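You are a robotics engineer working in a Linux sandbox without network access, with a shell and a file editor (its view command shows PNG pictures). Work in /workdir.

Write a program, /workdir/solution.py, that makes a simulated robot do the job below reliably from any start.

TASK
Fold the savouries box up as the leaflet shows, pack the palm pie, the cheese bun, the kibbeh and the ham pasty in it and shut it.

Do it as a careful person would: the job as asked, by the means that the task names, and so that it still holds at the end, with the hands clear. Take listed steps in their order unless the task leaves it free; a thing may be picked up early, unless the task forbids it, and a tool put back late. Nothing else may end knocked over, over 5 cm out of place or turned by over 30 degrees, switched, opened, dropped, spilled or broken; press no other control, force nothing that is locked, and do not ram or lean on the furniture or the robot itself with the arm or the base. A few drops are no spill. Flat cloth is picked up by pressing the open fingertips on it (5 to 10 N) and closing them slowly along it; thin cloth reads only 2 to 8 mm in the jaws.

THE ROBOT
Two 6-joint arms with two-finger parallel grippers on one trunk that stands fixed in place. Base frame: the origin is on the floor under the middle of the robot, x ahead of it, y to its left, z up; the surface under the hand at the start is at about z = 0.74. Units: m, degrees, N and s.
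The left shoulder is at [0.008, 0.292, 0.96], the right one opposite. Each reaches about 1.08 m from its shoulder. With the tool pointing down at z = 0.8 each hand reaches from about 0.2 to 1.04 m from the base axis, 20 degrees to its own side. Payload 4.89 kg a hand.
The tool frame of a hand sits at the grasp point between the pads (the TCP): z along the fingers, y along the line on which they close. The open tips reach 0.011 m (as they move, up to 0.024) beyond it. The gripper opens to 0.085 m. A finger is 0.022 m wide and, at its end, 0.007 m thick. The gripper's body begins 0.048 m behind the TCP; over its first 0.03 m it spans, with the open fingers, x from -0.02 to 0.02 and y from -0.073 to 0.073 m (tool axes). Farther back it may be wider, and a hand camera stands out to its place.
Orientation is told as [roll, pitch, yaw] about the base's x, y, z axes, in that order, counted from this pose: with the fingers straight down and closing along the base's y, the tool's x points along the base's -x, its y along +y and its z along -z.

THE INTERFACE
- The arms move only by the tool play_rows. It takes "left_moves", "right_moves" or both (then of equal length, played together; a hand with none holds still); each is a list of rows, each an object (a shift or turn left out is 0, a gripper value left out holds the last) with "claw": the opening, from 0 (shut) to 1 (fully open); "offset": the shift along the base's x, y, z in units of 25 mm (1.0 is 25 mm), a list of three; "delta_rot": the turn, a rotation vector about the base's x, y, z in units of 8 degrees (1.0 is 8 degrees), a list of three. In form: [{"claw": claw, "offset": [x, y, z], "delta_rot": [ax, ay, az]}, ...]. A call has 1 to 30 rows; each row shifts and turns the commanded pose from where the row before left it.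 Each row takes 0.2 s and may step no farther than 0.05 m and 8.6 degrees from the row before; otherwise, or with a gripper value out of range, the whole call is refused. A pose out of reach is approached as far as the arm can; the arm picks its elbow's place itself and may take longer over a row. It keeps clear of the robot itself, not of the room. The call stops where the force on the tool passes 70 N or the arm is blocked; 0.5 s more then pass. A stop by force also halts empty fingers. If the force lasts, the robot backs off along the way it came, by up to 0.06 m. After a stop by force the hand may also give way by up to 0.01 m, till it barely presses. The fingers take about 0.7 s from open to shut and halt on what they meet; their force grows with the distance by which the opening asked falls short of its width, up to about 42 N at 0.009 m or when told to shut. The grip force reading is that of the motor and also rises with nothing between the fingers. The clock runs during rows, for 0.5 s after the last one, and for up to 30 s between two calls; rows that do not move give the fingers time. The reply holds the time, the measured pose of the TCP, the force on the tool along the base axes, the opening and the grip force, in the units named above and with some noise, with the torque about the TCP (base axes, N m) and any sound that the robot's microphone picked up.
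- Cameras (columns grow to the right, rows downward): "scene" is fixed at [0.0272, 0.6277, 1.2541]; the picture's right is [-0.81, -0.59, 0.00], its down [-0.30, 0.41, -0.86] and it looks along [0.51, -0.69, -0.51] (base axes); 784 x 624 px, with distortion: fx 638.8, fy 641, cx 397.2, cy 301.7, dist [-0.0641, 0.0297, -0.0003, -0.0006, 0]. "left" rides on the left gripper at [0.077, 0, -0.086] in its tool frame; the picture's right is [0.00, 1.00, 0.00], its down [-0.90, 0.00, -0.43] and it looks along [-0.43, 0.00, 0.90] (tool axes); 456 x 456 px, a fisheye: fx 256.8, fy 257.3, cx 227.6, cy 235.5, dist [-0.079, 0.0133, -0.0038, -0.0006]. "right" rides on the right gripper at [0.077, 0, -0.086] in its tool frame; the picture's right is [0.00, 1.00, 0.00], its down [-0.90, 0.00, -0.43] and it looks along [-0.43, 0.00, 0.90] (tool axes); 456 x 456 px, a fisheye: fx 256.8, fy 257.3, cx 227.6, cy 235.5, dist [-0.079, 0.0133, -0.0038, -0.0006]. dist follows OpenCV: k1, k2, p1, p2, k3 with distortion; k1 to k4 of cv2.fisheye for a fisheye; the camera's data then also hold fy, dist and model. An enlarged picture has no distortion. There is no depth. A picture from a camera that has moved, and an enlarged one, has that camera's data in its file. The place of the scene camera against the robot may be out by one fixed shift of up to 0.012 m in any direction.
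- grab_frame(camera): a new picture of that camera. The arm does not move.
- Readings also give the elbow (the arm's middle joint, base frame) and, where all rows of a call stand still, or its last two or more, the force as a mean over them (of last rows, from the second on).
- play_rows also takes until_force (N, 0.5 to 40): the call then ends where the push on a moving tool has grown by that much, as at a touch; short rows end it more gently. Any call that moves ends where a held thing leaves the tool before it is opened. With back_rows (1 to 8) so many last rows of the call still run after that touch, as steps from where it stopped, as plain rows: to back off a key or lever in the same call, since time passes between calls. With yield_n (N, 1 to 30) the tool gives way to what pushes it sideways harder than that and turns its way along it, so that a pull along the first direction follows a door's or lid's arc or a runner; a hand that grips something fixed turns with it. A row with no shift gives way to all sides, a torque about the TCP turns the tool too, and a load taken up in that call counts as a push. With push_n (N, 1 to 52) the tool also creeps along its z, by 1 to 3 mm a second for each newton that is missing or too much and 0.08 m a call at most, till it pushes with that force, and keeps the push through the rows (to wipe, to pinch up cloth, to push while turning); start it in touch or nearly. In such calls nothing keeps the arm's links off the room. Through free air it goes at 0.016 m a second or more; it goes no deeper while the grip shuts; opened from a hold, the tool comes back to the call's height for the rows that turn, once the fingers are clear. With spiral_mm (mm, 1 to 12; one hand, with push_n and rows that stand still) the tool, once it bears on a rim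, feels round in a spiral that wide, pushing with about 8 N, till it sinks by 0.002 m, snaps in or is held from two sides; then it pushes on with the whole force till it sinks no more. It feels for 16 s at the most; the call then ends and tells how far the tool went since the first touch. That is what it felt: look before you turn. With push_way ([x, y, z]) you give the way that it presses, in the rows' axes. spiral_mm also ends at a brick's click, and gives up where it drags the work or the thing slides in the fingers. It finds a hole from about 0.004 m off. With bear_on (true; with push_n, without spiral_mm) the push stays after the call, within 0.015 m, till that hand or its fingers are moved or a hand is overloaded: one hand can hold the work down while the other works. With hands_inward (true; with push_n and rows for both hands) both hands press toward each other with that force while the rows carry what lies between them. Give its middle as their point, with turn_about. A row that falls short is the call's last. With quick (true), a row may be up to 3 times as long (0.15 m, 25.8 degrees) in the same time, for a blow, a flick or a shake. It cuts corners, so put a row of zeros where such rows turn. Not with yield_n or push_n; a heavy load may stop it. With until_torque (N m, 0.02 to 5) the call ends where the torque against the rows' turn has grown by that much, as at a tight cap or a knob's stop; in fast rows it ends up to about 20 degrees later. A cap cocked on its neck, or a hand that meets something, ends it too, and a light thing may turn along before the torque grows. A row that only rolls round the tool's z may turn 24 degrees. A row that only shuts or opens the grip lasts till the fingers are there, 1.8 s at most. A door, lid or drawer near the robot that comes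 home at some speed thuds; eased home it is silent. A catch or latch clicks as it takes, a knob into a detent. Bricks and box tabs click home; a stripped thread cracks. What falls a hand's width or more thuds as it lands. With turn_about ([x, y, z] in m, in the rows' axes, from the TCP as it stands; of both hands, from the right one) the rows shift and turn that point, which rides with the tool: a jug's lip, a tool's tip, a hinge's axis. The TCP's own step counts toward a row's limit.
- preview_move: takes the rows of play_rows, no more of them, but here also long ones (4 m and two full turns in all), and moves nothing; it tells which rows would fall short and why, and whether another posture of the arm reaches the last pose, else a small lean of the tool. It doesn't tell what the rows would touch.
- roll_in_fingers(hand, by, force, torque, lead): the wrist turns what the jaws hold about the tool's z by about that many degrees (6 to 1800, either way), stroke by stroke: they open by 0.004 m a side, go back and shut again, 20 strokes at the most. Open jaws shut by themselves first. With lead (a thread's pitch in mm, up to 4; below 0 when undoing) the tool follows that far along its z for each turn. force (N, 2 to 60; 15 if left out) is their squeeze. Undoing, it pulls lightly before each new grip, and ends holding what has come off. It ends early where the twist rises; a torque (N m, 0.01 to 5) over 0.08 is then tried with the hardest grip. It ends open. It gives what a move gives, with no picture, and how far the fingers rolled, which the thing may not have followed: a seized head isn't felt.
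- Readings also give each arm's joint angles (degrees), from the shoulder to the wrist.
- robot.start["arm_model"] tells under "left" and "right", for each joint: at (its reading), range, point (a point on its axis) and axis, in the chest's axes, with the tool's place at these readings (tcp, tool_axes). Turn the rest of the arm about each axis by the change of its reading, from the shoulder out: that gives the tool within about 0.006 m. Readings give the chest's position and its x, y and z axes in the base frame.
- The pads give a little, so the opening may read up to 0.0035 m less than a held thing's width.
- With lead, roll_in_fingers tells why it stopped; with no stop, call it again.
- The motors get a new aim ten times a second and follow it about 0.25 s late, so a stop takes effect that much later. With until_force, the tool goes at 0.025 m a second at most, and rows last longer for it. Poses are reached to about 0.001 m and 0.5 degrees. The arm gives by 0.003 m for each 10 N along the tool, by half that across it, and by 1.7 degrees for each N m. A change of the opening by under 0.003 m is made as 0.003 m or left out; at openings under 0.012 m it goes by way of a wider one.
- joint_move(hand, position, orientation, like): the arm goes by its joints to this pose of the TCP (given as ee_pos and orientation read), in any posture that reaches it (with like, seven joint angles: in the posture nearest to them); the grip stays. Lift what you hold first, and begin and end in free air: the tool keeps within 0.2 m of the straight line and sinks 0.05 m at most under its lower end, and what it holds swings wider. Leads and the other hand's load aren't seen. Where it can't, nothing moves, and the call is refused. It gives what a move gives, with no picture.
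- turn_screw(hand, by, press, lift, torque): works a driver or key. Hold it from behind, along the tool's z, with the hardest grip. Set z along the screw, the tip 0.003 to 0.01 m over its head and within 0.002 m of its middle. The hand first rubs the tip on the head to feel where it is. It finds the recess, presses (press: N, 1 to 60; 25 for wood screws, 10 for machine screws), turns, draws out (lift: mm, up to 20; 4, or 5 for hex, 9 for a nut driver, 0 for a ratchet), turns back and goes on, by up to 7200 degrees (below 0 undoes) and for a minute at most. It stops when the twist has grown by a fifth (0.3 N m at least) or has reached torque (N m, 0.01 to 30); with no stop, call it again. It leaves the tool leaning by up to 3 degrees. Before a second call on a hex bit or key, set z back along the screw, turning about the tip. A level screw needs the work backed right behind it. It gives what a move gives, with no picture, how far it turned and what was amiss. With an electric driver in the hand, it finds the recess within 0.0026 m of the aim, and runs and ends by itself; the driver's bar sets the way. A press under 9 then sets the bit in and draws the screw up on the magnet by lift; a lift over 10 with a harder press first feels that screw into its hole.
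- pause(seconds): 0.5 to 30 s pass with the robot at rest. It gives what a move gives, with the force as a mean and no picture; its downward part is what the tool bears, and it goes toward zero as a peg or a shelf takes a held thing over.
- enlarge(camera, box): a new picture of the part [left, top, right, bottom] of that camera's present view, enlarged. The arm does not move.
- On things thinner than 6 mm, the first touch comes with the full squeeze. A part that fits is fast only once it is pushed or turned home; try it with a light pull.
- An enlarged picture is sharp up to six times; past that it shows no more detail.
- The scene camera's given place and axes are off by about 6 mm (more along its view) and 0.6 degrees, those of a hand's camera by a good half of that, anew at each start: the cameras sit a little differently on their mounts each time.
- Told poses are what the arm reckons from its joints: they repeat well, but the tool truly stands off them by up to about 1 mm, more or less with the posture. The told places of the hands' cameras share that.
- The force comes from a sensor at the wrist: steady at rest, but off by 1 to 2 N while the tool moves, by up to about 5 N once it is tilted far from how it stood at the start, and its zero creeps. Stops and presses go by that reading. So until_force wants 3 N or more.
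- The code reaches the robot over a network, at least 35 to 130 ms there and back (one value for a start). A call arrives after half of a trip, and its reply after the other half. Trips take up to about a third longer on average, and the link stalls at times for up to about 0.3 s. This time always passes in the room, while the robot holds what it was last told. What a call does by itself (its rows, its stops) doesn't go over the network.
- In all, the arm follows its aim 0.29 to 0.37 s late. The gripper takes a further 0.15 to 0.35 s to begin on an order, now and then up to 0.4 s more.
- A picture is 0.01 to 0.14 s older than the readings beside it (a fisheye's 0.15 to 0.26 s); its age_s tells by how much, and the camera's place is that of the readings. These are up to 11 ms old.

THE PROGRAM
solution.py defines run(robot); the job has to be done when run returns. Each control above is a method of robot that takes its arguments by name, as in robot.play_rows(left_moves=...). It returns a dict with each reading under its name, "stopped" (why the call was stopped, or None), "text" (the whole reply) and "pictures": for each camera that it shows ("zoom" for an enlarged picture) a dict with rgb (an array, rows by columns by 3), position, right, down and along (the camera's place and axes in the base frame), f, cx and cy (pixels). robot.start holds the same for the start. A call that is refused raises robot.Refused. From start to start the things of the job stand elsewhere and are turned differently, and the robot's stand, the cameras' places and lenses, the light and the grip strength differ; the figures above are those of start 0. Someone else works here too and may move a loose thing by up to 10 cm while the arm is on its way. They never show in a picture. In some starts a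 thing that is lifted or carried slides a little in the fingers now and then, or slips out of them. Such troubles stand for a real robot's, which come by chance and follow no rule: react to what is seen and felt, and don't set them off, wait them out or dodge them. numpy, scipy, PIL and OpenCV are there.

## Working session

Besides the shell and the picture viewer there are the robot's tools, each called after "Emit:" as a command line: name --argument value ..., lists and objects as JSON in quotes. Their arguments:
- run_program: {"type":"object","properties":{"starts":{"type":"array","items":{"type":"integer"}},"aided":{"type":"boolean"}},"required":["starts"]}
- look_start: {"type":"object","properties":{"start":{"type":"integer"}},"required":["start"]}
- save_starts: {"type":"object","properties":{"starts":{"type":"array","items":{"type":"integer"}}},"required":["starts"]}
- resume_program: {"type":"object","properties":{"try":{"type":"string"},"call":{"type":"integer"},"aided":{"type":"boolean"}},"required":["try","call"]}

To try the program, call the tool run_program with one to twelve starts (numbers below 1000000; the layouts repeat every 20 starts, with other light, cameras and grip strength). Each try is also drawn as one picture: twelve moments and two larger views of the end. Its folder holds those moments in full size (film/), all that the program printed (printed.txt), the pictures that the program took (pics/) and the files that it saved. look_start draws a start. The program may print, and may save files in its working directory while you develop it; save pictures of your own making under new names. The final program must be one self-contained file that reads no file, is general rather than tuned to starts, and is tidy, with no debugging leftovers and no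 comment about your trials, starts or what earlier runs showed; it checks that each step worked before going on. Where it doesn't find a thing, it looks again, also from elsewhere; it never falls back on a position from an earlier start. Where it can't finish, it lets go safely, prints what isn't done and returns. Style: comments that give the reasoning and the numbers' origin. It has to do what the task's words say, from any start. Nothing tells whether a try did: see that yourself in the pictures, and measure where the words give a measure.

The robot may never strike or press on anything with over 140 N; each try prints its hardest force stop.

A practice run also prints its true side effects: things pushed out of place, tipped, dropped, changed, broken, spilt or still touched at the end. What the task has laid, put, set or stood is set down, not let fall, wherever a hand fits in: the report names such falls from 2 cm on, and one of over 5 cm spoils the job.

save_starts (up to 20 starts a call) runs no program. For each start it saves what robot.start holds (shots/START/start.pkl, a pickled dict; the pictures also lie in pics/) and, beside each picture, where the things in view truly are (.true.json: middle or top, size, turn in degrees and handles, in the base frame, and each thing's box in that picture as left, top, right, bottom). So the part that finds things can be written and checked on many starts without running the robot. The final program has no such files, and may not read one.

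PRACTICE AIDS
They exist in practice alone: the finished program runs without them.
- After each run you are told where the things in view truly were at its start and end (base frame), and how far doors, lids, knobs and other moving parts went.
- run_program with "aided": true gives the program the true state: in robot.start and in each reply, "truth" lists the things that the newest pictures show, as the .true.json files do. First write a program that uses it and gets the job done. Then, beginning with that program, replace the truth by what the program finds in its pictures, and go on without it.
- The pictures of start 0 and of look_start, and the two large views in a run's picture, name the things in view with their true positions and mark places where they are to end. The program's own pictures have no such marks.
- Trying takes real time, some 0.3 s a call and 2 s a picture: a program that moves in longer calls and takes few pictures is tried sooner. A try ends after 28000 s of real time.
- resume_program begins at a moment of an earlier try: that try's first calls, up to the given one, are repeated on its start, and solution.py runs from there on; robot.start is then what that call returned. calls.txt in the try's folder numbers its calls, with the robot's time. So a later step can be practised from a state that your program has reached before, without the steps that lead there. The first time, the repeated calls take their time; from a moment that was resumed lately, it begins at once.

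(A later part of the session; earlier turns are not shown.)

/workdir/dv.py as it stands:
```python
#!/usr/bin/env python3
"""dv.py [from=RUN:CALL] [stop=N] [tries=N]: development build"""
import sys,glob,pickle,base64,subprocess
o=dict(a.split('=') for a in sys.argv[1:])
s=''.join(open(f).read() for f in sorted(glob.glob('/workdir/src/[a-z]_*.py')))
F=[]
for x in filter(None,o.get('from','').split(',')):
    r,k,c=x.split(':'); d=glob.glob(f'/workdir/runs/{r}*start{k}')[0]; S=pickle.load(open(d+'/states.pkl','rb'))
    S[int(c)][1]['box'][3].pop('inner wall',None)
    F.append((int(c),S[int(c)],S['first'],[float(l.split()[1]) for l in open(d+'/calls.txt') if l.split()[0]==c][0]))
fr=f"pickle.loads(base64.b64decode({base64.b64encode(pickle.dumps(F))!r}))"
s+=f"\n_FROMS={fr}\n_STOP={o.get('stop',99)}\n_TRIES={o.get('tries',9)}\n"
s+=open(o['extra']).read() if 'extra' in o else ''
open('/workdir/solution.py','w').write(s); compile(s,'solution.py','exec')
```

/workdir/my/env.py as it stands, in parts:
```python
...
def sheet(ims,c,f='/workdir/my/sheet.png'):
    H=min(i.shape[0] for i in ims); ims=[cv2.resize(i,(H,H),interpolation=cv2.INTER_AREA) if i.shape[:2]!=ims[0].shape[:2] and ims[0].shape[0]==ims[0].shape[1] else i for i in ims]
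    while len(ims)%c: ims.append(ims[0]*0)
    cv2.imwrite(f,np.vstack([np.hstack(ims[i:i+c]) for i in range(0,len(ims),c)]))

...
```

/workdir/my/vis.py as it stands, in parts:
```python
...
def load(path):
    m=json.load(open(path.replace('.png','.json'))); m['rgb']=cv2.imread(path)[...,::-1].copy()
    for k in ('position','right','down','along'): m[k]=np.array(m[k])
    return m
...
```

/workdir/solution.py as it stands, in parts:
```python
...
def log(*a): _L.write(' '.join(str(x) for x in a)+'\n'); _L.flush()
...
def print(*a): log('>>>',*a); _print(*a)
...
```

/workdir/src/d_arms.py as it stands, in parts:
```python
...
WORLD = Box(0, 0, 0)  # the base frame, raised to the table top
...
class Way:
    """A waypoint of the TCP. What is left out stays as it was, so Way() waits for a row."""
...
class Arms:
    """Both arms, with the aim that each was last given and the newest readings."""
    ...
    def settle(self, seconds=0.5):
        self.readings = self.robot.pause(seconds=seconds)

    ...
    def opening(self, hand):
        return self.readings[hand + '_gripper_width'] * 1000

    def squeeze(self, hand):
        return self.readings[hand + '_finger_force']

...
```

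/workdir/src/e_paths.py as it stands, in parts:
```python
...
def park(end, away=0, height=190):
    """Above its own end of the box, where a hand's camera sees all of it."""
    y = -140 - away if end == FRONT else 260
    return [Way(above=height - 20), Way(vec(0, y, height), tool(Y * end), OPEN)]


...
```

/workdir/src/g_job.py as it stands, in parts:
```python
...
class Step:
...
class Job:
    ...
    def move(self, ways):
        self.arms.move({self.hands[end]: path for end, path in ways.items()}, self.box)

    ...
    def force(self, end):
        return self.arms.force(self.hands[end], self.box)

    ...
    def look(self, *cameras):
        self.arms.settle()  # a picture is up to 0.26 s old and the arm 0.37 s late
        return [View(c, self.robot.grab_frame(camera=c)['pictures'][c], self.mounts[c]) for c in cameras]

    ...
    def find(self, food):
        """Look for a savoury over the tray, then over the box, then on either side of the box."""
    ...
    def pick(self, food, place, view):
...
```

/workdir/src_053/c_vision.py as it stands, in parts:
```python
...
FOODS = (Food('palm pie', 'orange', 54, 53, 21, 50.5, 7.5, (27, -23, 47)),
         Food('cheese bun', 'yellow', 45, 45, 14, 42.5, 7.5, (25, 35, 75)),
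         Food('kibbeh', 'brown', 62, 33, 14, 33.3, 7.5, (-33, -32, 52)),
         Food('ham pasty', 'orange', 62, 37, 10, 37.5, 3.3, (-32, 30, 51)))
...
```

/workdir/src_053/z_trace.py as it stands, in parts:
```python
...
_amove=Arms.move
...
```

```bash
cd /workdir && cat > my/t15.py <<'E'
import re,glob,sys
for food in ('palm pie','cheese bun','kibbeh','ham pasty'):
    print(food)
    for f in sorted(sum((glob.glob(f'runs/{r}_*/log.txt') for r in sys.argv[1:]),[])):
        cur=None;o=[]
        for l in open(f):
            m=re.match(r'  food#\d+ (.*?) foot',l)
            if m: cur=m.group(1)
            if cur!=food: continue
            m=re.search(r'(close_gently|pack:|set_down).*? [LR]\(\S+ \S+ (\S+)\)(?:F\(.*?\))?w(\d+)(?:g([\d.]+))?',l)
            if m and (m.group(1)!='set_down' or int(m.group(2))<50): o.append({'c':'','p':'|','s':'s'}[m.group(1)[0]]+m.group(3)+':'+(m.group(4) or '0'))
            if 'held thing left' in l: o.append('!')
        if o: print('  ',f[5:8],f[14:16],' '.join(o))
E
python3 my/t15.py 051 053 056; grep -n "close_gently" -A14 runs/051_start20/solution.py | sed -n 1,16p
```

```text
palm pie
   051 20 51:2.0 51:1.9 |50:1.3 s50:1.2
   051 21 51:7.8 51:1.4 |50:1.3 s50:1.7
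   051 22 48:24.6 50:1.0 50:1.0 49:2.4 |49:1.0 s49:1.0
   051 26 51:1.8 50:1.1 49:2.0 |49:1.6 s49:1.5
   051 28 50:1.9 50:1.2 ! 50:0.8 ! 49:2.3 |49:1.5 s49:1.6
   051 29 ! 51:0 50:1.5 ! 50:1.6 |50:0.5 s50:1.0
   051 31 50:1.7 50:1.6 |50:1.0 s50:1.3
   053 23 49:15.8 50:0.8 50:0.9 49:1.1 49:2.0 48:1.4 47:1.5 47:2.3 46:2.4 |46:2.3 s46:2.0 s46:2.4
   053 26 ! 51:0.7 50:0 ! 50:4.8 49:1.6 48:2.2 47:1.8 |47:2.5 s47:1.7 s47:1.7
   053 27 50:1.1 ! 50:0.6 50:1.3 50:1.0 49:1.9 48:2.0 47:2.2 47:2.4 |47:1.6 s47:1.2 s47:1.2
   053 33 51:1.1 50:1.0 50:2.2 50:0.9 49:1.7 49:2.2 48:1.8 48:2.5 |47:2.0 s47:1.6 s47:1.8
   053 39 50:1.3 50:1.4 50:1.0 48:2.2 |48:1.9 s48:1.3 s48:1.5
   056 30 51:1.5 50:1.4 50:1.1 ! 49:1.1 ! 49:1.2 48:1.9 |48:1.4 s48:2.5 s48:1.8
   056 34 51:6.7 51:1.2 50:1.2 ! 50:1.9 ! 49:1.6 |49:1.5 s49:1.3 s49:1.6
   056 35 51:1.7 50:1.1 50:1.6 |49:1.3 s49:0.9 s49:1.0
   056 36 50:1.0 50:1.0 50:1.5 ! 50:0.8 ! 49:1.8 48:2.1 47:3.0 |47:2.0 s47:2.2 s47:1.9
   056 37 51:1.4 50:1.2 50:1.4 49:1.4 49:2.0 |49:1.8 s49:1.5 s49:1.8
   056 44 51:1.9 ! 50:0.8 50:2.0 ! 50:1.2 ! 49:1.3 46:3.3 |46:2.8 s46:3.0 s46:2.7
   056 45 50:0.8 43:7.4 50:1.1 49:2.1 48:2.0 48:2.0 47:2.9 |47:1.8 s47:2.5 s47:2.2
   056 51 51:0.7 50:1.3 50:1.9 49:1.7 49:2.2 48:2.3 |48:2.1 s48:1.5 s48:1.2
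   056 52 50:1.9 50:1.9 ! 50:0.9 ! 48:2.1 |47:2.5 s47:2.1 s47:2.0
cheese bun
   051 20 43:1.3 42:1.2 |42:0.8 s42:0.8
   051 21 43:1.0 42:0.6 42:0.5 41:1.5 |41:1.3 s41:1.0
   051 22 43:0 42:0.9 41:1.2 41:1.2 ! 41:1.2 40:1.3 |40:1.2 s40:0.7
   051 26 42:0.8 42:0.8 41:1.4 |40:1.6 s40:1.2
   051 28 42:1.7 |42:1.3 s42:1.2
   051 29 43:1.0 42:1.1 41:0.9 |41:1.1 s41:1.3
   051 31 42:1.5 |42:1.1 s42:1.1
   053 23 42:0.8 42:0.6 42:1.6 42:1.2 41:1.6 41:1.7 |41:2.2 s41:1.9 s41:1.0
   053 26 43:0.9 42:0 42:1.1 41:1.2 40:1.2 39:2.4 |39:1.9 s39:1.8 s39:2.1
   053 27 43:0 42:0.6 42:1.2 41:0.8 40:1.0 40:1.5 39:2.3 ! 39:0.5 38:0.8 38:2.0 37:2.1 |37:1.4 s37:2.4 s37:1.5
   053 33 43:0.6 42:1.6 42:0.5 41:1.5 41:2.2 40:1.8 40:2.3 |40:1.7 s40:1.2 s40:1.3
   053 39 41:2.4 42:0.8 42:0.7 41:1.2 |41:0.6 s41:0.8 s41:1.2
   056 30 ! 43:0.7 42:1.2 42:1.2 42:1.7 ! 40:2.2 |40:2.0 s40:2.5 s40:2.1
   056 34 ! 43:1.0 ! 42:0.8 42:1.6 ! ! 41:2.0 |41:1.7 s41:1.8 s41:1.5
   056 35 42:0 ! 42:0.9 42:1.2 41:1.4 40:1.4 40:1.7 |40:1.6 s40:1.8 s40:2.1
   056 36 43:1.7 42:0.7 42:0.9 42:2.3 ! 43:8.0 ! 40:2.3 39:1.9 ! 39:1.4 47:0 39:1.5 39:2.2 38:1.7 37:2.2 |37:2.2 s37:1.8 s37:2.2
   056 37 43:0.9 42:0.8 42:1.4 41:1.8 41:2.1 |41:2.0 s41:2.2 s41:1.4
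   056 44 42:0 42:0.5 42:1.4 ! 42:0 ! 41:0.9 ! 40:1.8 ! 40:1.5 ! 42:4.4 |38:2.4 s38:2.0 s38:2.3
   056 45 45:0 45:0.7 ! 42:1.2 41:2.1 41:1.9 40:1.9 41:0 39:2.2 38:0 |38:1.0 s38:1.3 s38:1.6
   056 51 43:0.9 42:1.2 42:1.4 42:1.2 41:2.0 40:0 37:16.4 |40:1.3 s40:1.1 s40:1.2
   056 52 42:0 42:1.0 42:0.6 41:1.3 ! 40:1.0 40:1.4 ! ! 39:2.1 |39:1.6 s39:1.6 s39:1.7
kibbeh
   051 20 33:0 33:0 32:1.2 32:1.7 ! 32:1.9 |32:1.7 s32:1.6
   051 21 33:0 33:0 32:1.2 32:1.5 |32:0.9 s32:1.3
   051 22 33:0 33:0 32:1.0 32:2.0 |32:1.7 s32:2.3
   051 26 33:0 32:0.6 33:0.7 32:1.8 |32:1.9 s32:1.3
   051 28 33:0 33:0 32:1.0 32:1.4 |32:1.1 s32:1.5
   051 29 33:0 33:0 33:1.3 |33:1.3 s33:1.4
   051 31 34:0 33:0 32:0.7 32:1.9 |32:1.4 s32:1.5
   053 23 33:0 33:0.7 33:1.1 ! 32:0.6 32:4.8 |32:4.4 s32:4.4 s32:4.2
   053 26 34:0 33:0.8 32:1.3 32:2.1 |32:2.1 s32:1.9 s32:2.2
   053 27 33:0 33:0.6 33:0 ! 32:1.9 32:2.4 32:3.9 |32:4.1 s32:3.9 s32:4.0
   053 33 34:0 33:0 33:0.8 33:1.8 33:2.5 32:3.1 |32:3.0 s32:3.1 s32:3.1
   053 39 33:0 33:0 32:0.8 32:2.3 |32:1.4 s32:2.4 s32:2.1
   056 30 34:0 33:0.9 32:0.8 32:2.2 |32:1.5 s32:2.0 s32:2.3
   056 34 33:0 33:0 33:1.4 32:1.2 ! 32:2.6 |32:2.6 s32:2.9 s32:2.5
   056 35 34:0 33:0.8 32:1.1 32:2.7 |32:2.4 s32:2.2 s32:1.9
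   056 36 34:0 33:0 32:1.3 32:1.7 |32:1.9 s32:1.7 s32:1.7
   056 37 33:0 33:0 32:0.5 32:1.5 32:2.0 |32:2.3 s32:2.8 s32:2.6
   056 44 33:0 33:0.7 33:0 ! 32:1.6 ! 32:2.2 |32:2.6 s32:2.0 s32:2.8
   056 45 33:0 33:0.8 33:0.5 32:1.6 32:2.2 |32:2.5 s32:1.9 s32:1.9
   056 51 33:0 33:0.6 33:0.9 32:0.9 32:2.3 |32:2.2 s32:1.8 s32:2.3
   056 52 33:0 33:0.9 33:0 32:4.8 |32:5.1 s32:5.1 s32:4.8
ham pasty
   051 20 37:0 36:0 36:0 36:0.8 35:1.3 |34:0 37:0 36:0 36:0 36:1.7 |35:0 37:0 37:0 36:0.8 36:0.5 ! 36:0.7 |36:0.8 s36:1.7
   051 21 37:0 37:0 36:0 36:1.3 |36:1.3 s36:1.2
   051 22 37:0 36:0 36:0 36:1.6 |35:0 37:0 36:0 36:0 36:0.6 35:1.8 35:2.5 |34:2.2 s34:2.7
   051 26 36:0 36:0 36:1.3 36:2.8 |36:2.7 s36:2.5
   051 28 37:0 37:0 36:0 36:0 35:1.0 34:2.1 |34:0 37:0 37:0 36:0.6 36:1.9 |35:0 37:0 37:0 36:0 35:1.3 35:2.3 |35:2.5 s37:6.0
   051 29 37:0 36:0.7 36:0 ! 36:0.8 |36:1.2 s36:1.7
   053 23 38:0 37:0.5 37:1.1 36:2.3 |36:2.3 s36:2.3 s36:1.8
   053 26 37:0 37:0 36:0.5 36:2.4 |36:2.2 s36:2.1 s36:2.5
   053 27 37:0 37:0 37:1.1 36:1.7 |36:1.2 s36:1.6 s36:1.8
   053 33 38:0 37:0 37:1.2 36:1.3 36:2.3 36:3.4 |36:3.5 s36:3.1 s36:3.1
   053 39 38:0 37:0.5 36:1.5 36:2.3 |36:2.3 s36:2.4 s36:2.2
   056 30 38:0 37:0 37:0 36:1.5 ! 36:3.4 ! |34:0 !
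   056 34 38:0 37:0 37:1.5 36:1.8 ! 36:3.2 |36:2.2 s36:3.4 s36:3.0
   056 35 38:0 37:0 37:0 36:1.9 |36:2.1 s36:1.7 s36:1.3
   056 36 38:0 37:0 36:1.3 |36:1.3 s36:1.5 s36:1.4
   056 37 38:0 37:0.8 37:1.0 36:1.9 36:2.7 |36:3.1 s36:2.9 s36:2.6
   056 44 38:0 37:0 37:0.9 36:1.6 36:3.2 |36:2.6 s36:3.0 s36:2.6
   056 45 37:0 37:0 36:1.3 36:2.0 36:2.5 |36:2.9 s36:2.5 s36:2.8
   056 51 38:0 37:0 36:1.2 36:1.9 |36:1.7 s36:2.7 s36:2.0 !
   056 52 38:0 37:0 37:0.9 36:2.2 |36:2.7 s36:2.2 s36:2.1
1431:    def close_gently(self, food):
1432-        """Close in small steps till the grip holds, with much less than the 7 N that dent."""
1433-        width = food.touch
1434-        for _ in range(12):
1435-            # The gripper makes no change under 3 mm, so each step starts from a little wider.
1436-            self.arms.move({self.packer: [Way(width=width + 3.5), Way(rows=2),
1437-                                          Way(width=width), Way()]}, WORLD)
1438-            self.arms.settle()  # a running motor reads high
1439-            squeeze = self.arms.squeeze(self.packer)
1440-            if 1.3 <= squeeze <= 5:
1441-                return
1442-            width += 0.6 if squeeze > 5 else -0.6  # the firmest takes 4.7 N a millimetre
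1443-        raise Trouble(f'the fingers did not meet the {food.name}')
1444-
1445-    def pick(self, food):
--
```

```bash
cd /workdir && sed -n '/DONE 11 /,/DONE 12 /p' runs/056_start30/log.txt | cut -c1-170; echo; sed -n '/DONE 11 /,/DONE 13 /p' runs/056_start51/log.txt | cut -c1-190 | head -75
```

```text
== DONE 11 pack the kibbeh at call 308, 554s
#309 557s park:1252<pack L(-0 260 254)w85 R(-1 -271 255)w85  
#310 561s find:1498<pack R(67 -414 140)w85  
  food#312 ham pasty foot 3.0 (464 -336 -139) err(0.3 -2.1 -2.6) true in box(112 -407 15) tilt 0
#313 564s pick:1542<pack R(113 -410 62)w49  
  food#315 ham pasty foot 4 (464 -336 -136) err(-0.3 -2.4 -0.3) true in box(112 -407 15) tilt 0
#316 567s pick:1554<pack R(112 -411 9)w49  
#317 569s close_gently:1527<pick R(112 -411 7)w38  
#319 573s close_gently:1527<pick R(112 -411 7)w37  
#321 576s close_gently:1527<pick R(112 -411 7)w37  
#323 579s close_gently:1527<pick R(112 -411 7)w36g1.5  
   ! 325 stopped in row 5 (right hand): the held thing left the tool; the commanded pose is now the measured one
#326 584s close_gently:1527<pick R(113 -410 7)F(-1 -0 4)w36g3.4  
   ! 329 stopped in row 2 (right hand): the held thing left the tool; the commanded pose is now the measured one
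#329 593s pack:1614 R(-32 30 75)w34  
>>> pack the ham pasty: a move fell short (stopped in row 2 (right hand): the held thing left the tool; the commanded pose is now the measured one)
#330 597s back_off:1259<_back L(0 260 319)w85 R(-32 30 241)w34  
#331 598s back_off:1264<_back L(0 311 319)w85 R(-33 -19 241)w34  
#332 600s park:1252 L(-0 260 255)w85 R(0 -140 242)w34  
  see#336  [e576 d0.3 b0.000] err(0.1 -0.8 -0.4)  0.3s 
  see#340  [e576 d0.3 b0.000] err(0.1 -0.9 -0.4)  0.3s 
  food#340 ham pasty foot 239.0605275328534 None  true in box(-28 34 14) tilt 0
#341 605s park:1252<pack L(0 260 255)w85 R(0 -270 255)w85  
#342 608s find:1498<pack R(69 -411 140)w85  
  food#344 ham pasty foot 3.0 None  true in box(-28 34 14) tilt 0
#345 613s find:1498<pack R(14 5 190)w85  
  food#347 ham pasty foot 3.0 (436 126 -162) err(-0.3 -2.3 0.1) true in box(-28 34 14) tilt 0
== DONE 12 pack the ham pasty at call 347, 614s

== DONE 11 pack the kibbeh at call 304, 570s
#305 576s park:1252<pack L(-2 -270 253)w84 R(0 261 256)w85  
#306 579s find:1498<pack R(-97 480 141)w85  
  food#308 ham pasty foot 3.0 (468 -259 147) err(-0.8 -0.4 -1.0) true in box(-87 529 15) tilt 0
#309 582s pick:1542<pack R(-85 530 62)w49  
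  food#311 ham pasty foot 4 (469 -259 148) err(-0.4 -0.3 0.4) true in box(-87 529 15) tilt 0
#312 585s pick:1554<pack R(-86 530 9)w49  
#313 588s close_gently:1527<pick R(-86 530 7)w38  
#315 591s close_gently:1527<pick R(-86 530 7)w37  
#317 594s close_gently:1527<pick R(-86 530 7)w36g1.2  
#319 597s close_gently:1527<pick R(-86 530 7)w36g1.9  
#322 610s pack:1614 R(32 31 77)w36g1.7  
  see#326  [e449 d0.2 b0.000] err(-0.5 -1.1 0.1) RBE=83/90 0.3s 
  food#326 ham pasty foot 73.6791163920154 (351 240 128) err(-0.4 0.6 -1.1) true in box(31 31 85) tilt 0
#327 613s set_down:1581<pack R(32 31 40)w36g2.7  
#328 615s set_down:1585<pack R(31 31 9)w36g2.0  
#329 619s set_down:1587<pack R(32 31 120)w42  
  see#333  [e514 d0.2 b0.000] err(-0.6 -1.2 0.4) RBE=83/90 0.3s 
  food#333 ham pasty foot 3.0 (351 240 128) err(-0.0 0.6 -0.4) true in box(32 31 14) tilt 0
== DONE 12 pack the ham pasty at call 333, 620s
#334 625s park:1252<missing L(-2 -141 252)w84 R(-1 261 257)w85  
  see#338  [e542 d0.3 b0.000] err(-0.7 -1.5 -0.1) RBE=83/90 0.3s 
  food#338 palm pie foot 3.0 (409 293 74) err(2.3 -2.1 0.0) true in box(-24 -25 17) tilt 0
  food#338 cheese bun foot 3.0 (407 238 103) err(1.0 -0.5 0.0) true in box(-24 32 17) tilt 0
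  food#338 kibbeh foot 3.0 (350 301 127) err(1.7 -0.0 -1.4) true in box(35 -30 17) tilt 0
  food#338 ham pasty foot 3.0 (350 240 122) err(-0.6 1.5 -6.5) true in box(31 32 14) tilt 0
#339 628s park:1252<shut L(-2 -140 253)w84 R(-1 261 257)w85  
#340 629s shut:1439 L(-2 -109 103)w70  
  see#344  [e500 d0.2 b0.000] err(-0.9 -0.3 0.0) LBE=92/88 RBE=83/90 0.3s 
#346 639s shut:1442 L(-3 -94 35)w70g0.6 R(-0 57 76)w85 BW=90 lid=44 
#347 641s shut:1444 R(-0 53 70)w85 lid=54 
#348 643s shut:1444 R(-1 49 66)w85 lid=62 
#349 648s shut:1447 L(-2 -82 56)F(1 -2 10)w71g3.0 BW=85 lid=66 LF=92 
#350 651s shut:1449 L(-2 -82 56)F(0 -2 10)w71g2.9 R(-0 49 61)w86g1.1 lid=76 LF=98 
#351 654s shut:1450 L(-2 -101 108)w70 LF=55 
#352 656s shut:1451 R(-0 48 54)w85 BW=90 lid=83 
#353 658s shut:1452 L(-3 -56 61)F(1 1 9)w70g1.5 lid=90 LF=4 
#354 660s shut:1453 L(-3 -56 61)F(1 -0 8)w70g1.7 R(-1 117 149)w85  
#355 664s shut:1454 L(-3 -55 58)F(-0 1 11)w71g3.0 R(-0 260 181)w85 LF=-24 
   ! 356 stopped in row 4 (left hand): the held thing left the tool; the commanded pose is now the measured one
#357 667s shut:1457 L(0 -140 179)w84 BW=49 lid=53 LF=-3 
  see#362  [e371 d0.3 b0.000] err(-0.9 -0.7 -0.3) LBE=92/88 RBE=83/90 1.0s 
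>>> shut the lid: the lid does not stay shut
#363 675s back_off:1259<_back L(1 -138 182)w84 R(-2 262 182)w85  
#364 676s back_off:1264<_back L(1 -188 182)w84 R(-2 313 183)w85  
#365 677s park:1252 L(0 -140 179)w84 R(-1 260 179)w85  
  see#369  [e372 d0.3 b0.000] err(-0.8 -0.6 -0.2) LBE=92/88 RBE=83/90 1.0s 
#370 680s park:1252<missing L(0 -140 179)w84 R(-0 260 180)w85  
  see#374  [e369 d0.3 b0.000] err(-0.8 -0.7 -0.3) LBE=93/88 RBE=83/90 0.3s 
#375 683s park:1252<shut L(1 -140 179)w84 R(-0 260 180)w85  
#376 684s shut:1439 L(-0 -109 104)w70  
  see#380  [e363 d0.2 b0.000] err(-0.9 -0.6 -0.3) LBE=93/88 RBE=83/90 0.3s 
#382 695s shut:1442 L(-0 -94 37)F(-0 -4 2)w70 R(0 57 72)w85 BW=84 lid=56 
#383 696s shut:1444 R(0 52 68)w85 BW=86 lid=62 
#384 698s shut:1444 R(-0 48 64)w85 lid=68 
#385 703s shut:1447 L(-2 -93 57)F(0 -54 5)w70 R(-1 64 61)F(-0 53 -5)w86g1.5 |box(-1.1 6.6 -0.4) tilt 22 lid=90 LF=25 
   ! 386 stopped in row 9 (left hand): the force on the tool passed its limit at 75 N (the readings are from after the stop); the commanded pose is now the measured one
#386 706s shut:1449 L(-2 -97 54)F(0 -9 1)w70 R(-2 63 63)F(-1 7 1)w86 |box(-1.4 10.5 -0.1) tilt 7 LLW=101 lid=79 LF=22 RLW=95 
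>>> shut the lid: a move fell short (stopped in row 9 (left hand): the force on the tool passed its limit at 75 N (the readings are from after the stop); the commanded pose is now the measur
#387 709s back_off:1259<_back L(-2 -96 177)w82 R(-1 61 182)w85 |box(-1.7 11.0 0.1) BW=64 lid=57 LF=7 
#388 710s back_off:1264<_back L(-2 -146 177)w82 R(-2 112 182)w85 |box(-1.7 11.0 0.1) BW=52 
#389 714s park:1252 L(-1 -140 179)w85 R(0 261 180)w85 |box(-1.6 11.0 0.0)  
  see#393  [e379 d0.3 b0.000] err(-0.8 -0.7 0.0) LBE=93/88 RBE=83/89 0.8s 
#394 717s park:1252<missing L(0 -141 179)w85 R(0 260 179)w85  
  see#398  [e369 d0.3 b0.000] err(-0.8 -0.9 -0.0) LBE=93/88 RBE=83/89 0.3s 
#399 720s park:1252<shut L(0 -140 179)w85 R(-0 261 180)w85  
#400 721s shut:1439 L(-1 -110 104)w70  
  see#404  [e361 d0.2 b0.000] err(-0.9 -0.4 -0.0) LF=3/7 LBE=93/88 RBE=83/89 0.3s 
#406 731s shut:1442 L(-1 -94 36)F(-1 -4 2)w70 R(1 57 73)w85g0.5 BW=83 
#407 733s shut:1444 R(1 53 68)w85 lid=64 
#408 734s shut:1444 R(1 49 64)w85 BW=86 lid=70 RS=90 
#409 740s shut:1447 L(-2 -89 53)F(-1 -32 0)w69 R(-1 57 69)F(0 28 10)w87g2.1 tilt 21 BW=90 LBE=90 lid=80 LF=69 
#410 743s shut:1449 L(-1 -90 50)F(-1 -39 -12)w69 R(-1 55 71)F(4 32 28)w86g1.4 tilt 19  
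#411 746s shut:1450 L(0 -100 108)w70 BW=86 lid=78 LF=-36 WT=86 
#412 748s shut:1451 R(-0 47 54)F(-0 1 6)w86 lid=86 LF=-56 
```

```bash
cd /workdir && cat > my/t16.py <<'E'
import re,glob,sys
for f in sorted(sum((glob.glob(f'runs/{r}_*/log.txt') for r in sys.argv[1:]),[])):
    o=[];z0=None
    for l in open(f):
        m=re.match(r'  food#\d+ (.*?) foot ([\d.]+) .*true in box\((\S+) (\S+) (\S+)\) tilt (\d+)',l)
        if m:
            last=m
            if float(m.group(2))>30 and z0 is not None: o.append(f"{m.group(1).split()[-1]} {z0:.0f}->{float(m.group(5))-tip[2]:.0f} xy({float(m.group(3))-tip[0]:.0f},{float(m.group(4))-tip[1]:.0f}) t{m.group(6)};")
        m=re.search(r'(close_gently|pack:).*? [LR]\((\S+) (\S+) (\S+)\)',l)
        if m:
            tip=[float(x) for x in m.groups()[1:]]
            if m.group(1)=='close_gently': z0=float(last.group(5))-tip[2]
    if o: print(f[5:8],f[14:16],*o)
E
python3 my/t16.py 053 056; grep -n "^32[6-9] \|^330 " runs/056_start30/calls.txt | cut -c1-200; python3 -c "
import json,glob
d=json.load(open(glob.glob('shots/10/pics/*right.true.json')[0]))
for t in (d if isinstance(d,list) else d['things']):
    if 'box ' not in t['name']: print(t)"
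```

```text
053 23 pie 12->12 xy(0,-2) t0; bun 11->11 xy(-1,2) t0; kibbeh 8->8 xy(-1,-1) t0; pasty 9->10 xy(2,1) t0;
053 26 pie 10->10 xy(-2,-2) t0; bun 9->10 xy(0,1) t0; kibbeh 7->8 xy(-1,-1) t0; pasty 8->9 xy(-1,1) t0;
053 27 pie 10->11 xy(-2,-3) t0; bun 9->9 xy(0,2) t1; kibbeh 8->8 xy(0,-1) t0; pasty 9->10 xy(0,0) t0;
053 33 pie 10->9 xy(1,-1) t0; bun 9->9 xy(1,0) t0; kibbeh 7->8 xy(0,-1) t0; pasty 9->9 xy(0,0) t0;
053 39 pie 11->11 xy(-2,-3) t0; bun 10->11 xy(0,-2) t0; kibbeh 8->8 xy(0,-2) t0; pasty 10->11 xy(0,-1) t0;
056 30 pie 10->10 xy(2,0) t0; bun 9->9 xy(-1,1) t0; kibbeh 7->8 xy(1,1) t0; pasty 8->-61 xy(4,4) t0;
056 34 pie 10->10 xy(0,-2) t0; bun 9->10 xy(0,0) t0; kibbeh 8->8 xy(-1,-2) t0; pasty 9->10 xy(-1,0) t0;
056 35 pie 9->10 xy(1,-1) t0; bun 9->9 xy(0,2) t0; kibbeh 7->7 xy(0,0) t0; pasty 8->9 xy(1,0) t0;
056 36 pie 10->10 xy(0,-2) t0; bun 9->10 xy(1,0) t0; kibbeh 7->9 xy(-1,-2) t0; pasty 9->10 xy(1,1) t0;
056 37 pie 12->12 xy(-2,-4) t0; bun 10->11 xy(-1,-1) t0; kibbeh 9->10 xy(-1,-3) t0; pasty 10->10 xy(2,1) t0;
056 44 pie 9->10 xy(0,-1) t0; bun 9->9 xy(1,-1) t0; kibbeh 8->9 xy(1,0) t0; pasty 10->10 xy(1,0) t0;
056 45 pie 12->12 xy(-2,-3) t0; bun 10->11 xy(2,0) t0; kibbeh 7->8 xy(1,0) t0; pasty 8->9 xy(1,1) t0;
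056 51 pie 10->10 xy(2,-2) t0; bun 8->9 xy(0,-1) t0; kibbeh 7->7 xy(1,-2) t0; pasty 8->8 xy(-1,0) t0;
056 52 pie 9->10 xy(-1,-2) t0; bun 10->10 xy(0,-2) t0; kibbeh 8->9 xy(1,0) t0; pasty 10->10 xy(1,1) t0;
326:326 583.8 s play_rows
327:327 584.9 s pause
328:328 591.8 s play_rows
329:329 593.1 s play_rows
330:330 597.0 s play_rows
{'name': 'savouries box', 'centre': [0.465, 0.171, 0.741], 'size': [0.163, 0.163, 0.003], 'yaw': 17.0, 'tilt': 0, 'foot_top_z': [0.74, 0.743], 'box': [459, 130, 492, 215]}
{'name': 'palm pie', 'centre': [0.348, -0.313, 0.758], 'size': [0.054, 0.053, 0.028], 'yaw': -56.0, 'tilt': 0, 'foot_top_z': [0.744, 0.772], 'box': [321, 29, 370, 73]}
{'name': 'cheese bun', 'centre': [0.395, -0.382, 0.758], 'size': [0.045, 0.045, 0.029], 'yaw': -56.0, 'tilt': 0, 'foot_top_z': [0.744, 0.773], 'box': [278, 54, 319, 91]}
{'name': 'kibbeh', 'centre': [0.417, -0.265, 0.758], 'size': [0.062, 0.033, 0.029], 'yaw': 24.0, 'tilt': 0, 'foot_top_z': [0.744, 0.773], 'box': [356, 79, 389, 124]}
{'name': 'ham pasty', 'centre': [0.464, -0.334, 0.755], 'size': [0.062, 0.037, 0.023], 'yaw': 44.0, 'tilt': 0, 'foot_top_z': [0.744, 0.767], 'box': [310, 105, 348, 146]}
{'name': 'small baking tray', 'centre': [0.406, -0.324, 0.744], 'size': [0.18, 0.18, 0.008], 'yaw': -56.0, 'tilt': 0, 'foot_top_z': [0.74, 0.748], 'box': [245, 6, 412, 179]}
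```

```bash
cd /workdir && cat > my/t17.py <<'E'
import cv2,glob,numpy as np
def pic(run,st,call):
    d=f'runs/{run}_start{st}'; calls=[l.split() for l in open(d+'/calls.txt')]
    pics=sorted(glob.glob(d+'/pics/*.png'),key=lambda f:int(f.split('/')[-1].split('_')[0]))
    n=sum(c[3]=='grab_frame' and int(c[0])>call for c in calls); return pics[len(pics)-n-1]
ims=[]
for a in (('056',30,315),('056',51,326),('056',36,265),('056',45,286),('056',34,269),('056',36,258)):
    f=pic(*a); print(f); im=cv2.imread(f)[150:400,100:350]; ims.append(cv2.resize(im,None,fx=2,fy=2,interpolation=cv2.INTER_CUBIC))
cv2.imwrite('my/sheet.png',np.vstack([np.hstack(ims[:3]),np.hstack(ims[3:])]))
E
python3 my/t17.py
```

```text
runs/056_start30/pics/346_right.png
runs/056_start51/pics/360_right.png
runs/056_start36/pics/297_right.png
runs/056_start45/pics/318_right.png
runs/056_start34/pics/299_right.png
runs/056_start36/pics/290_right.png
```

View /workdir/my/sheet.png

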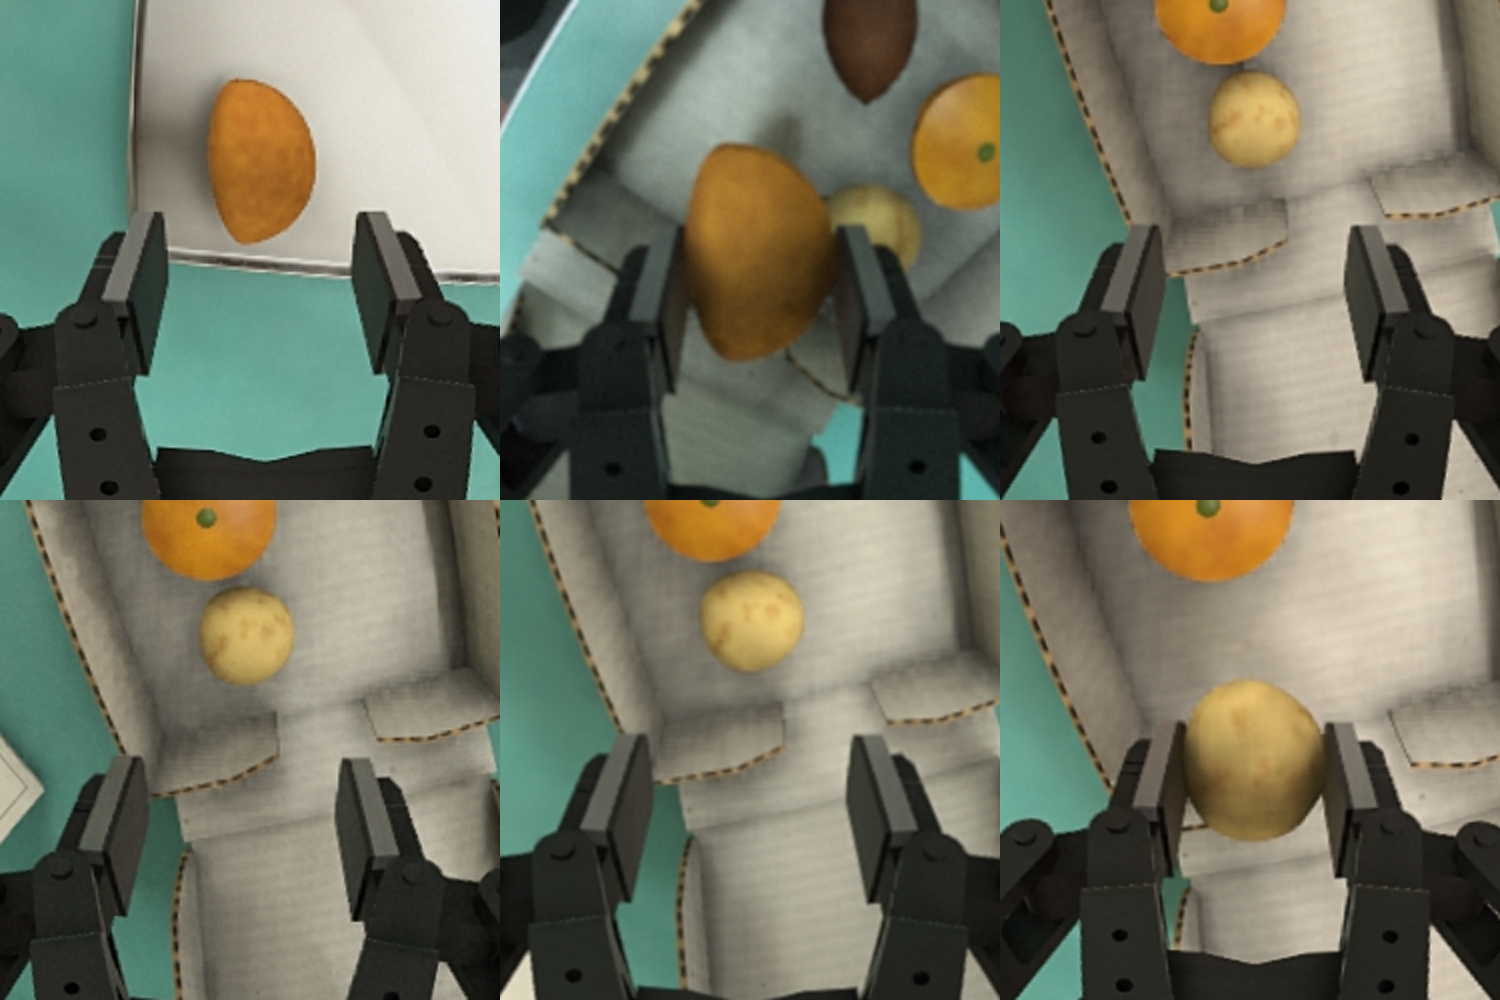

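```bash
cd /workdir && cat > my/x3.py <<'E'
def _steps(s):
    def test():
        a=s.arms; h=s.packer; spy=s.robot
        # free air: how do the fingers follow small orders?
        o=[]
        for w in (50,53.5,49.4,52.3,48.8,51.7,48.2,47.6,47,44,41):
            _amove(a,{h:[Way(width=w)]},WORLD); r=(a.opening(h),a.squeeze(h)); a.settle(); o.append(f'{w}:{r[0]:.1f}/{r[1]:.1f}>{a.opening(h):.1f}/{a.squeeze(h):.1f}')
        log('free',*o)
        _settle=Arms.settle
        def st(q,seconds=0.5):
            _settle(q,seconds)
            if q.opening(h)<60: log(f'      asked {q.widths[h]} -> {q.opening(h):.1f} g{q.squeeze(h):.1f} Fz{q.force(h,WORLD)[2]:.1f}',{k:v for k,v in spy.T.get(food.name,{}).items() if k not in('name','box','centre','yaw')})
        Arms.settle=st
        for food in FOODS[1:2]:
            s.park(130); place,view=s.find(food); s.pick(food,place,view)
            a.move({h:[Way(by=Z*30,step=10),Way(rows=10)]},WORLD); s.look(h); a.settle()
            a.move({h:[Way(by=-Z*30,step=5)]},WORLD); a.loaded=None
            a.move({h:[Way(width=food.width+8),Way(rows=4),Way(by=Z*60)]},WORLD); s.look(h); a.settle()
    return [Step('test',test,None)]
Job.steps=_steps
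Job.make_room=lambda s,n:None
E
./dv.py extra=my/x3.py
```

```text
(no output)
```

Emit:
run_program --starts '[36,45]' --aided true

```text
start 36: the program ran to its end; ended at 89 s after 66 calls; force stops 0; side effects: none; picture: runs/057_start36/film.png
truly, at the start (base frame, m): savouries box middle [0.541, 0.089, 0.741], turned -10.0 degrees; palm pie middle [0.636, -0.38, 0.758], turned 88.0 degrees; savouries box inside top [0.541, 0.09, 0.743], turned -10.0 degrees; cheese bun middle [0.64, -0.296, 0.758], turned 88.0 degrees; kibbeh middle [0.552, -0.376, 0.758], turned 168.0 degrees; ham pasty middle [0.556, -0.293, 0.755], turned -172.0 degrees; small baking tray middle [0.596, -0.336, 0.744], turned 88.0 degrees; savouries box front wall middle [0.523, -0.018, 0.741], turned to -0.0 degrees (shut 90.0, open 0.0); savouries box wall top middle [0.518, -0.048, 0.741], turned to -0.0 degrees (shut 90.0, open 0.0); savouries box right front ear middle [0.629, -0.036, 0.741], turned to -0.0 degrees (shut 90.0, open 0.0); savouries box right side middle [0.647, 0.07, 0.741], turned to -0.0 degrees (shut 90.0, open 0.0); savouries box inner wall middle [0.513, -0.077, 0.741], turned to -0.0 degrees (shut 90.0, open 0.0); savouries box left front ear middle [0.416, 0.001, 0.741], turned to -0.0 degrees (shut 90.0, open 0.0); savouries box left side middle [0.434, 0.107, 0.741], turned to -0.0 degrees (shut 90.0, open 0.0); savouries box back wall middle [0.559, 0.195, 0.741], turned to -0.0 degrees (shut 90.0, open 0.0); savouries box right back ear middle [0.665, 0.177, 0.741], turned to 0.0 degrees (shut 90.0, open 0.0)
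truly, at the end (base frame, m): savouries box middle [0.541, 0.089, 0.741], turned -10.0 degrees; palm pie middle [0.636, -0.38, 0.758], turned 88.0 degrees; savouries box inside top [0.541, 0.09, 0.743], turned -10.0 degrees; cheese bun middle [0.64, -0.296, 0.758], turned 88.0 degrees; kibbeh middle [0.552, -0.376, 0.758], turned 168.0 degrees; ham pasty middle [0.556, -0.293, 0.755], turned -172.0 degrees; small baking tray middle [0.596, -0.336, 0.744], turned 88.0 degrees; savouries box lid middle [0.576, 0.297, 0.741], turned to 0.0 degrees (shut 90.0, open 0.0); savouries box lid flap middle [0.593, 0.394, 0.741], turned to 0.0 degrees (shut 90.0, open 0.0); savouries box right lid wing middle [0.673, 0.284, 0.741], turned to 0.0 degrees (shut 90.0, open 0.0); savouries box left lid wing middle [0.481, 0.316, 0.741], turned to 0.0 degrees (shut 90.0, open 0.0); savouries box back wall middle [0.559, 0.195, 0.741], turned to -0.0 degrees (shut 90.0, open 0.0); savouries box right back ear middle [0.665, 0.177, 0.741], turned to 0.0 degrees (shut 90.0, open 0.0); savouries box left back ear middle [0.452, 0.213, 0.741], turned to 0.0 degrees (shut 90.0, open 0.0); savouries box inner wall middle [0.513, -0.077, 0.741], turned to -0.0 degrees (shut 90.0, open 0.0); savouries box right front ear middle [0.629, -0.036, 0.741], turned to -0.0 degrees (shut 90.0, open 0.0)
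truly, parts that move: savouries box front wall turns from 90 (shut) to 0 (open) degrees: -0 at the start, -0 to -0 on the way, -0 at the end; savouries box wall top turns from 90 (shut) to 0 (open) degrees: -0 at the start, -0 to -0 on the way, -0 at the end; savouries box right front ear turns from 90 (shut) to 0 (open) degrees: -0 at the start, -0 to -0 on the way, -0 at the end; savouries box right side turns from 90 (shut) to 0 (open) degrees: -0 at the start, -0 to -0 on the way, -0 at the end; savouries box inner wall turns from 90 (shut) to 0 (open) degrees: -0 at the start, -0 to -0 on the way, -0 at the end; savouries box left front ear turns from 90 (shut) to 0 (open) degrees: -0 at the start, -0 to -0 on the way, -0 at the end; savouries box left side turns from 90 (shut) to 0 (open) degrees: -0 at the start, -0 to -0 on the way, -0 at the end; savouries box back wall turns from 90 (shut) to 0 (open) degrees: -0 at the start, -0 to -0 on the way, -0 at the end
The box is folded, packed and shut.

start 45: the program ran to its end; ended at 114 s after 75 calls; force stops 0; side effects: none; picture: runs/057_start45/film.png
truly, at the start (base frame, m): savouries box middle [0.464, 0.3, 0.741], turned 7.0 degrees; palm pie middle [0.504, -0.085, 0.758], turned 132.0 degrees; savouries box inside top [0.464, 0.302, 0.743], turned 7.0 degrees; cheese bun middle [0.449, -0.022, 0.758], turned 132.0 degrees; kibbeh middle [0.441, -0.141, 0.758], turned -148.0 degrees; ham pasty middle [0.386, -0.079, 0.755], turned -128.0 degrees; savouries box right side middle [0.571, 0.313, 0.741], turned to -0.0 degrees (shut 90.0, open 0.0); savouries box right back ear middle [0.558, 0.42, 0.741], turned to 0.0 degrees (shut 90.0, open 0.0); small baking tray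 middle [0.445, -0.082, 0.744], turned 132.0 degrees; savouries box back wall middle [0.451, 0.407, 0.741], turned to -0.0 degrees (shut 90.0, open 0.0); savouries box right front ear middle [0.585, 0.207, 0.741], turned to -0.0 degrees (shut 90.0, open 0.0); savouries box right lid wing middle [0.534, 0.525, 0.741], turned to 0.0 degrees (shut 90.0, open 0.0); savouries box front wall middle [0.478, 0.193, 0.741], turned to -0.0 degrees (shut 90.0, open 0.0); savouries box lid middle [0.438, 0.51, 0.741], turned to 0.0 degrees (shut 90.0, open 0.0); savouries box wall top middle [0.481, 0.163, 0.741], turned to -0.0 degrees (shut 90.0, open 0.0); savouries box left side middle [0.357, 0.287, 0.741], turned to -0.0 degrees (shut 90.0, open 0.0)
truly, at the end (base frame, m): savouries box middle [0.464, 0.3, 0.741], turned 7.0 degrees; palm pie middle [0.504, -0.085, 0.758], turned 132.0 degrees; savouries box inside top [0.464, 0.302, 0.743], turned 7.0 degrees; cheese bun middle [0.449, -0.023, 0.758], turned 131.0 degrees; kibbeh middle [0.441, -0.141, 0.758], turned -148.0 degrees; ham pasty middle [0.386, -0.079, 0.755], turned -128.0 degrees; small baking tray middle [0.445, -0.082, 0.744], turned 132.0 degrees; savouries box inner wall middle [0.485, 0.134, 0.741], turned to -0.0 degrees (shut 90.0, open 0.0); savouries box lid flap middle [0.426, 0.607, 0.741], turned to 0.0 degrees (shut 90.0, open 0.0); savouries box lid middle [0.438, 0.51, 0.741], turned to 0.0 degrees (shut 90.0, open 0.0); savouries box wall top middle [0.481, 0.163, 0.741], turned to -0.0 degrees (shut 90.0, open 0.0); savouries box right lid wing middle [0.534, 0.525, 0.741], turned to 0.0 degrees (shut 90.0, open 0.0); savouries box left lid wing middle [0.341, 0.501, 0.741], turned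 to 0.0 degrees (shut 90.0, open 0.0); savouries box left front ear middle [0.37, 0.18, 0.741], turned to -0.0 degrees (shut 90.0, open 0.0); savouries box front wall middle [0.478, 0.193, 0.741], turned to -0.0 degrees (shut 90.0, open 0.0); savouries box back wall middle [0.451, 0.407, 0.741], turned to -0.0 degrees (shut 90.0, open 0.0)
truly, parts that move: savouries box right side turns from 90 (shut) to 0 (open) degrees: -0 at the start, -0 to -0 on the way, -0 at the end; savouries box right back ear turns from 90 (shut) to 0 (open) degrees: 0 at the start, 0 to 0 on the way, 0 at the end; savouries box back wall turns from 90 (shut) to 0 (open) degrees: -0 at the start, -0 to -0 on the way, -0 at the end; savouries box right front ear turns from 90 (shut) to 0 (open) degrees: -0 at the start, -0 to -0 on the way, -0 at the end; savouries box right lid wing turns from 90 (shut) to 0 (open) degrees: 0 at the start, 0 to 0 on the way, 0 at the end; savouries box front wall turns from 90 (shut) to 0 (open) degrees: -0 at the start, -0 to -0 on the way, -0 at the end; savouries box lid turns from 90 (shut) to 0 (open) degrees: 0 at the start, 0 to 0 on the way, 0 at the end; savouries box wall top turns from 90 (shut) to 0 (open) degrees: -0 at the start, -0 to -0 on the way, -0 at the end
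The box is folded, packed and shut.
```

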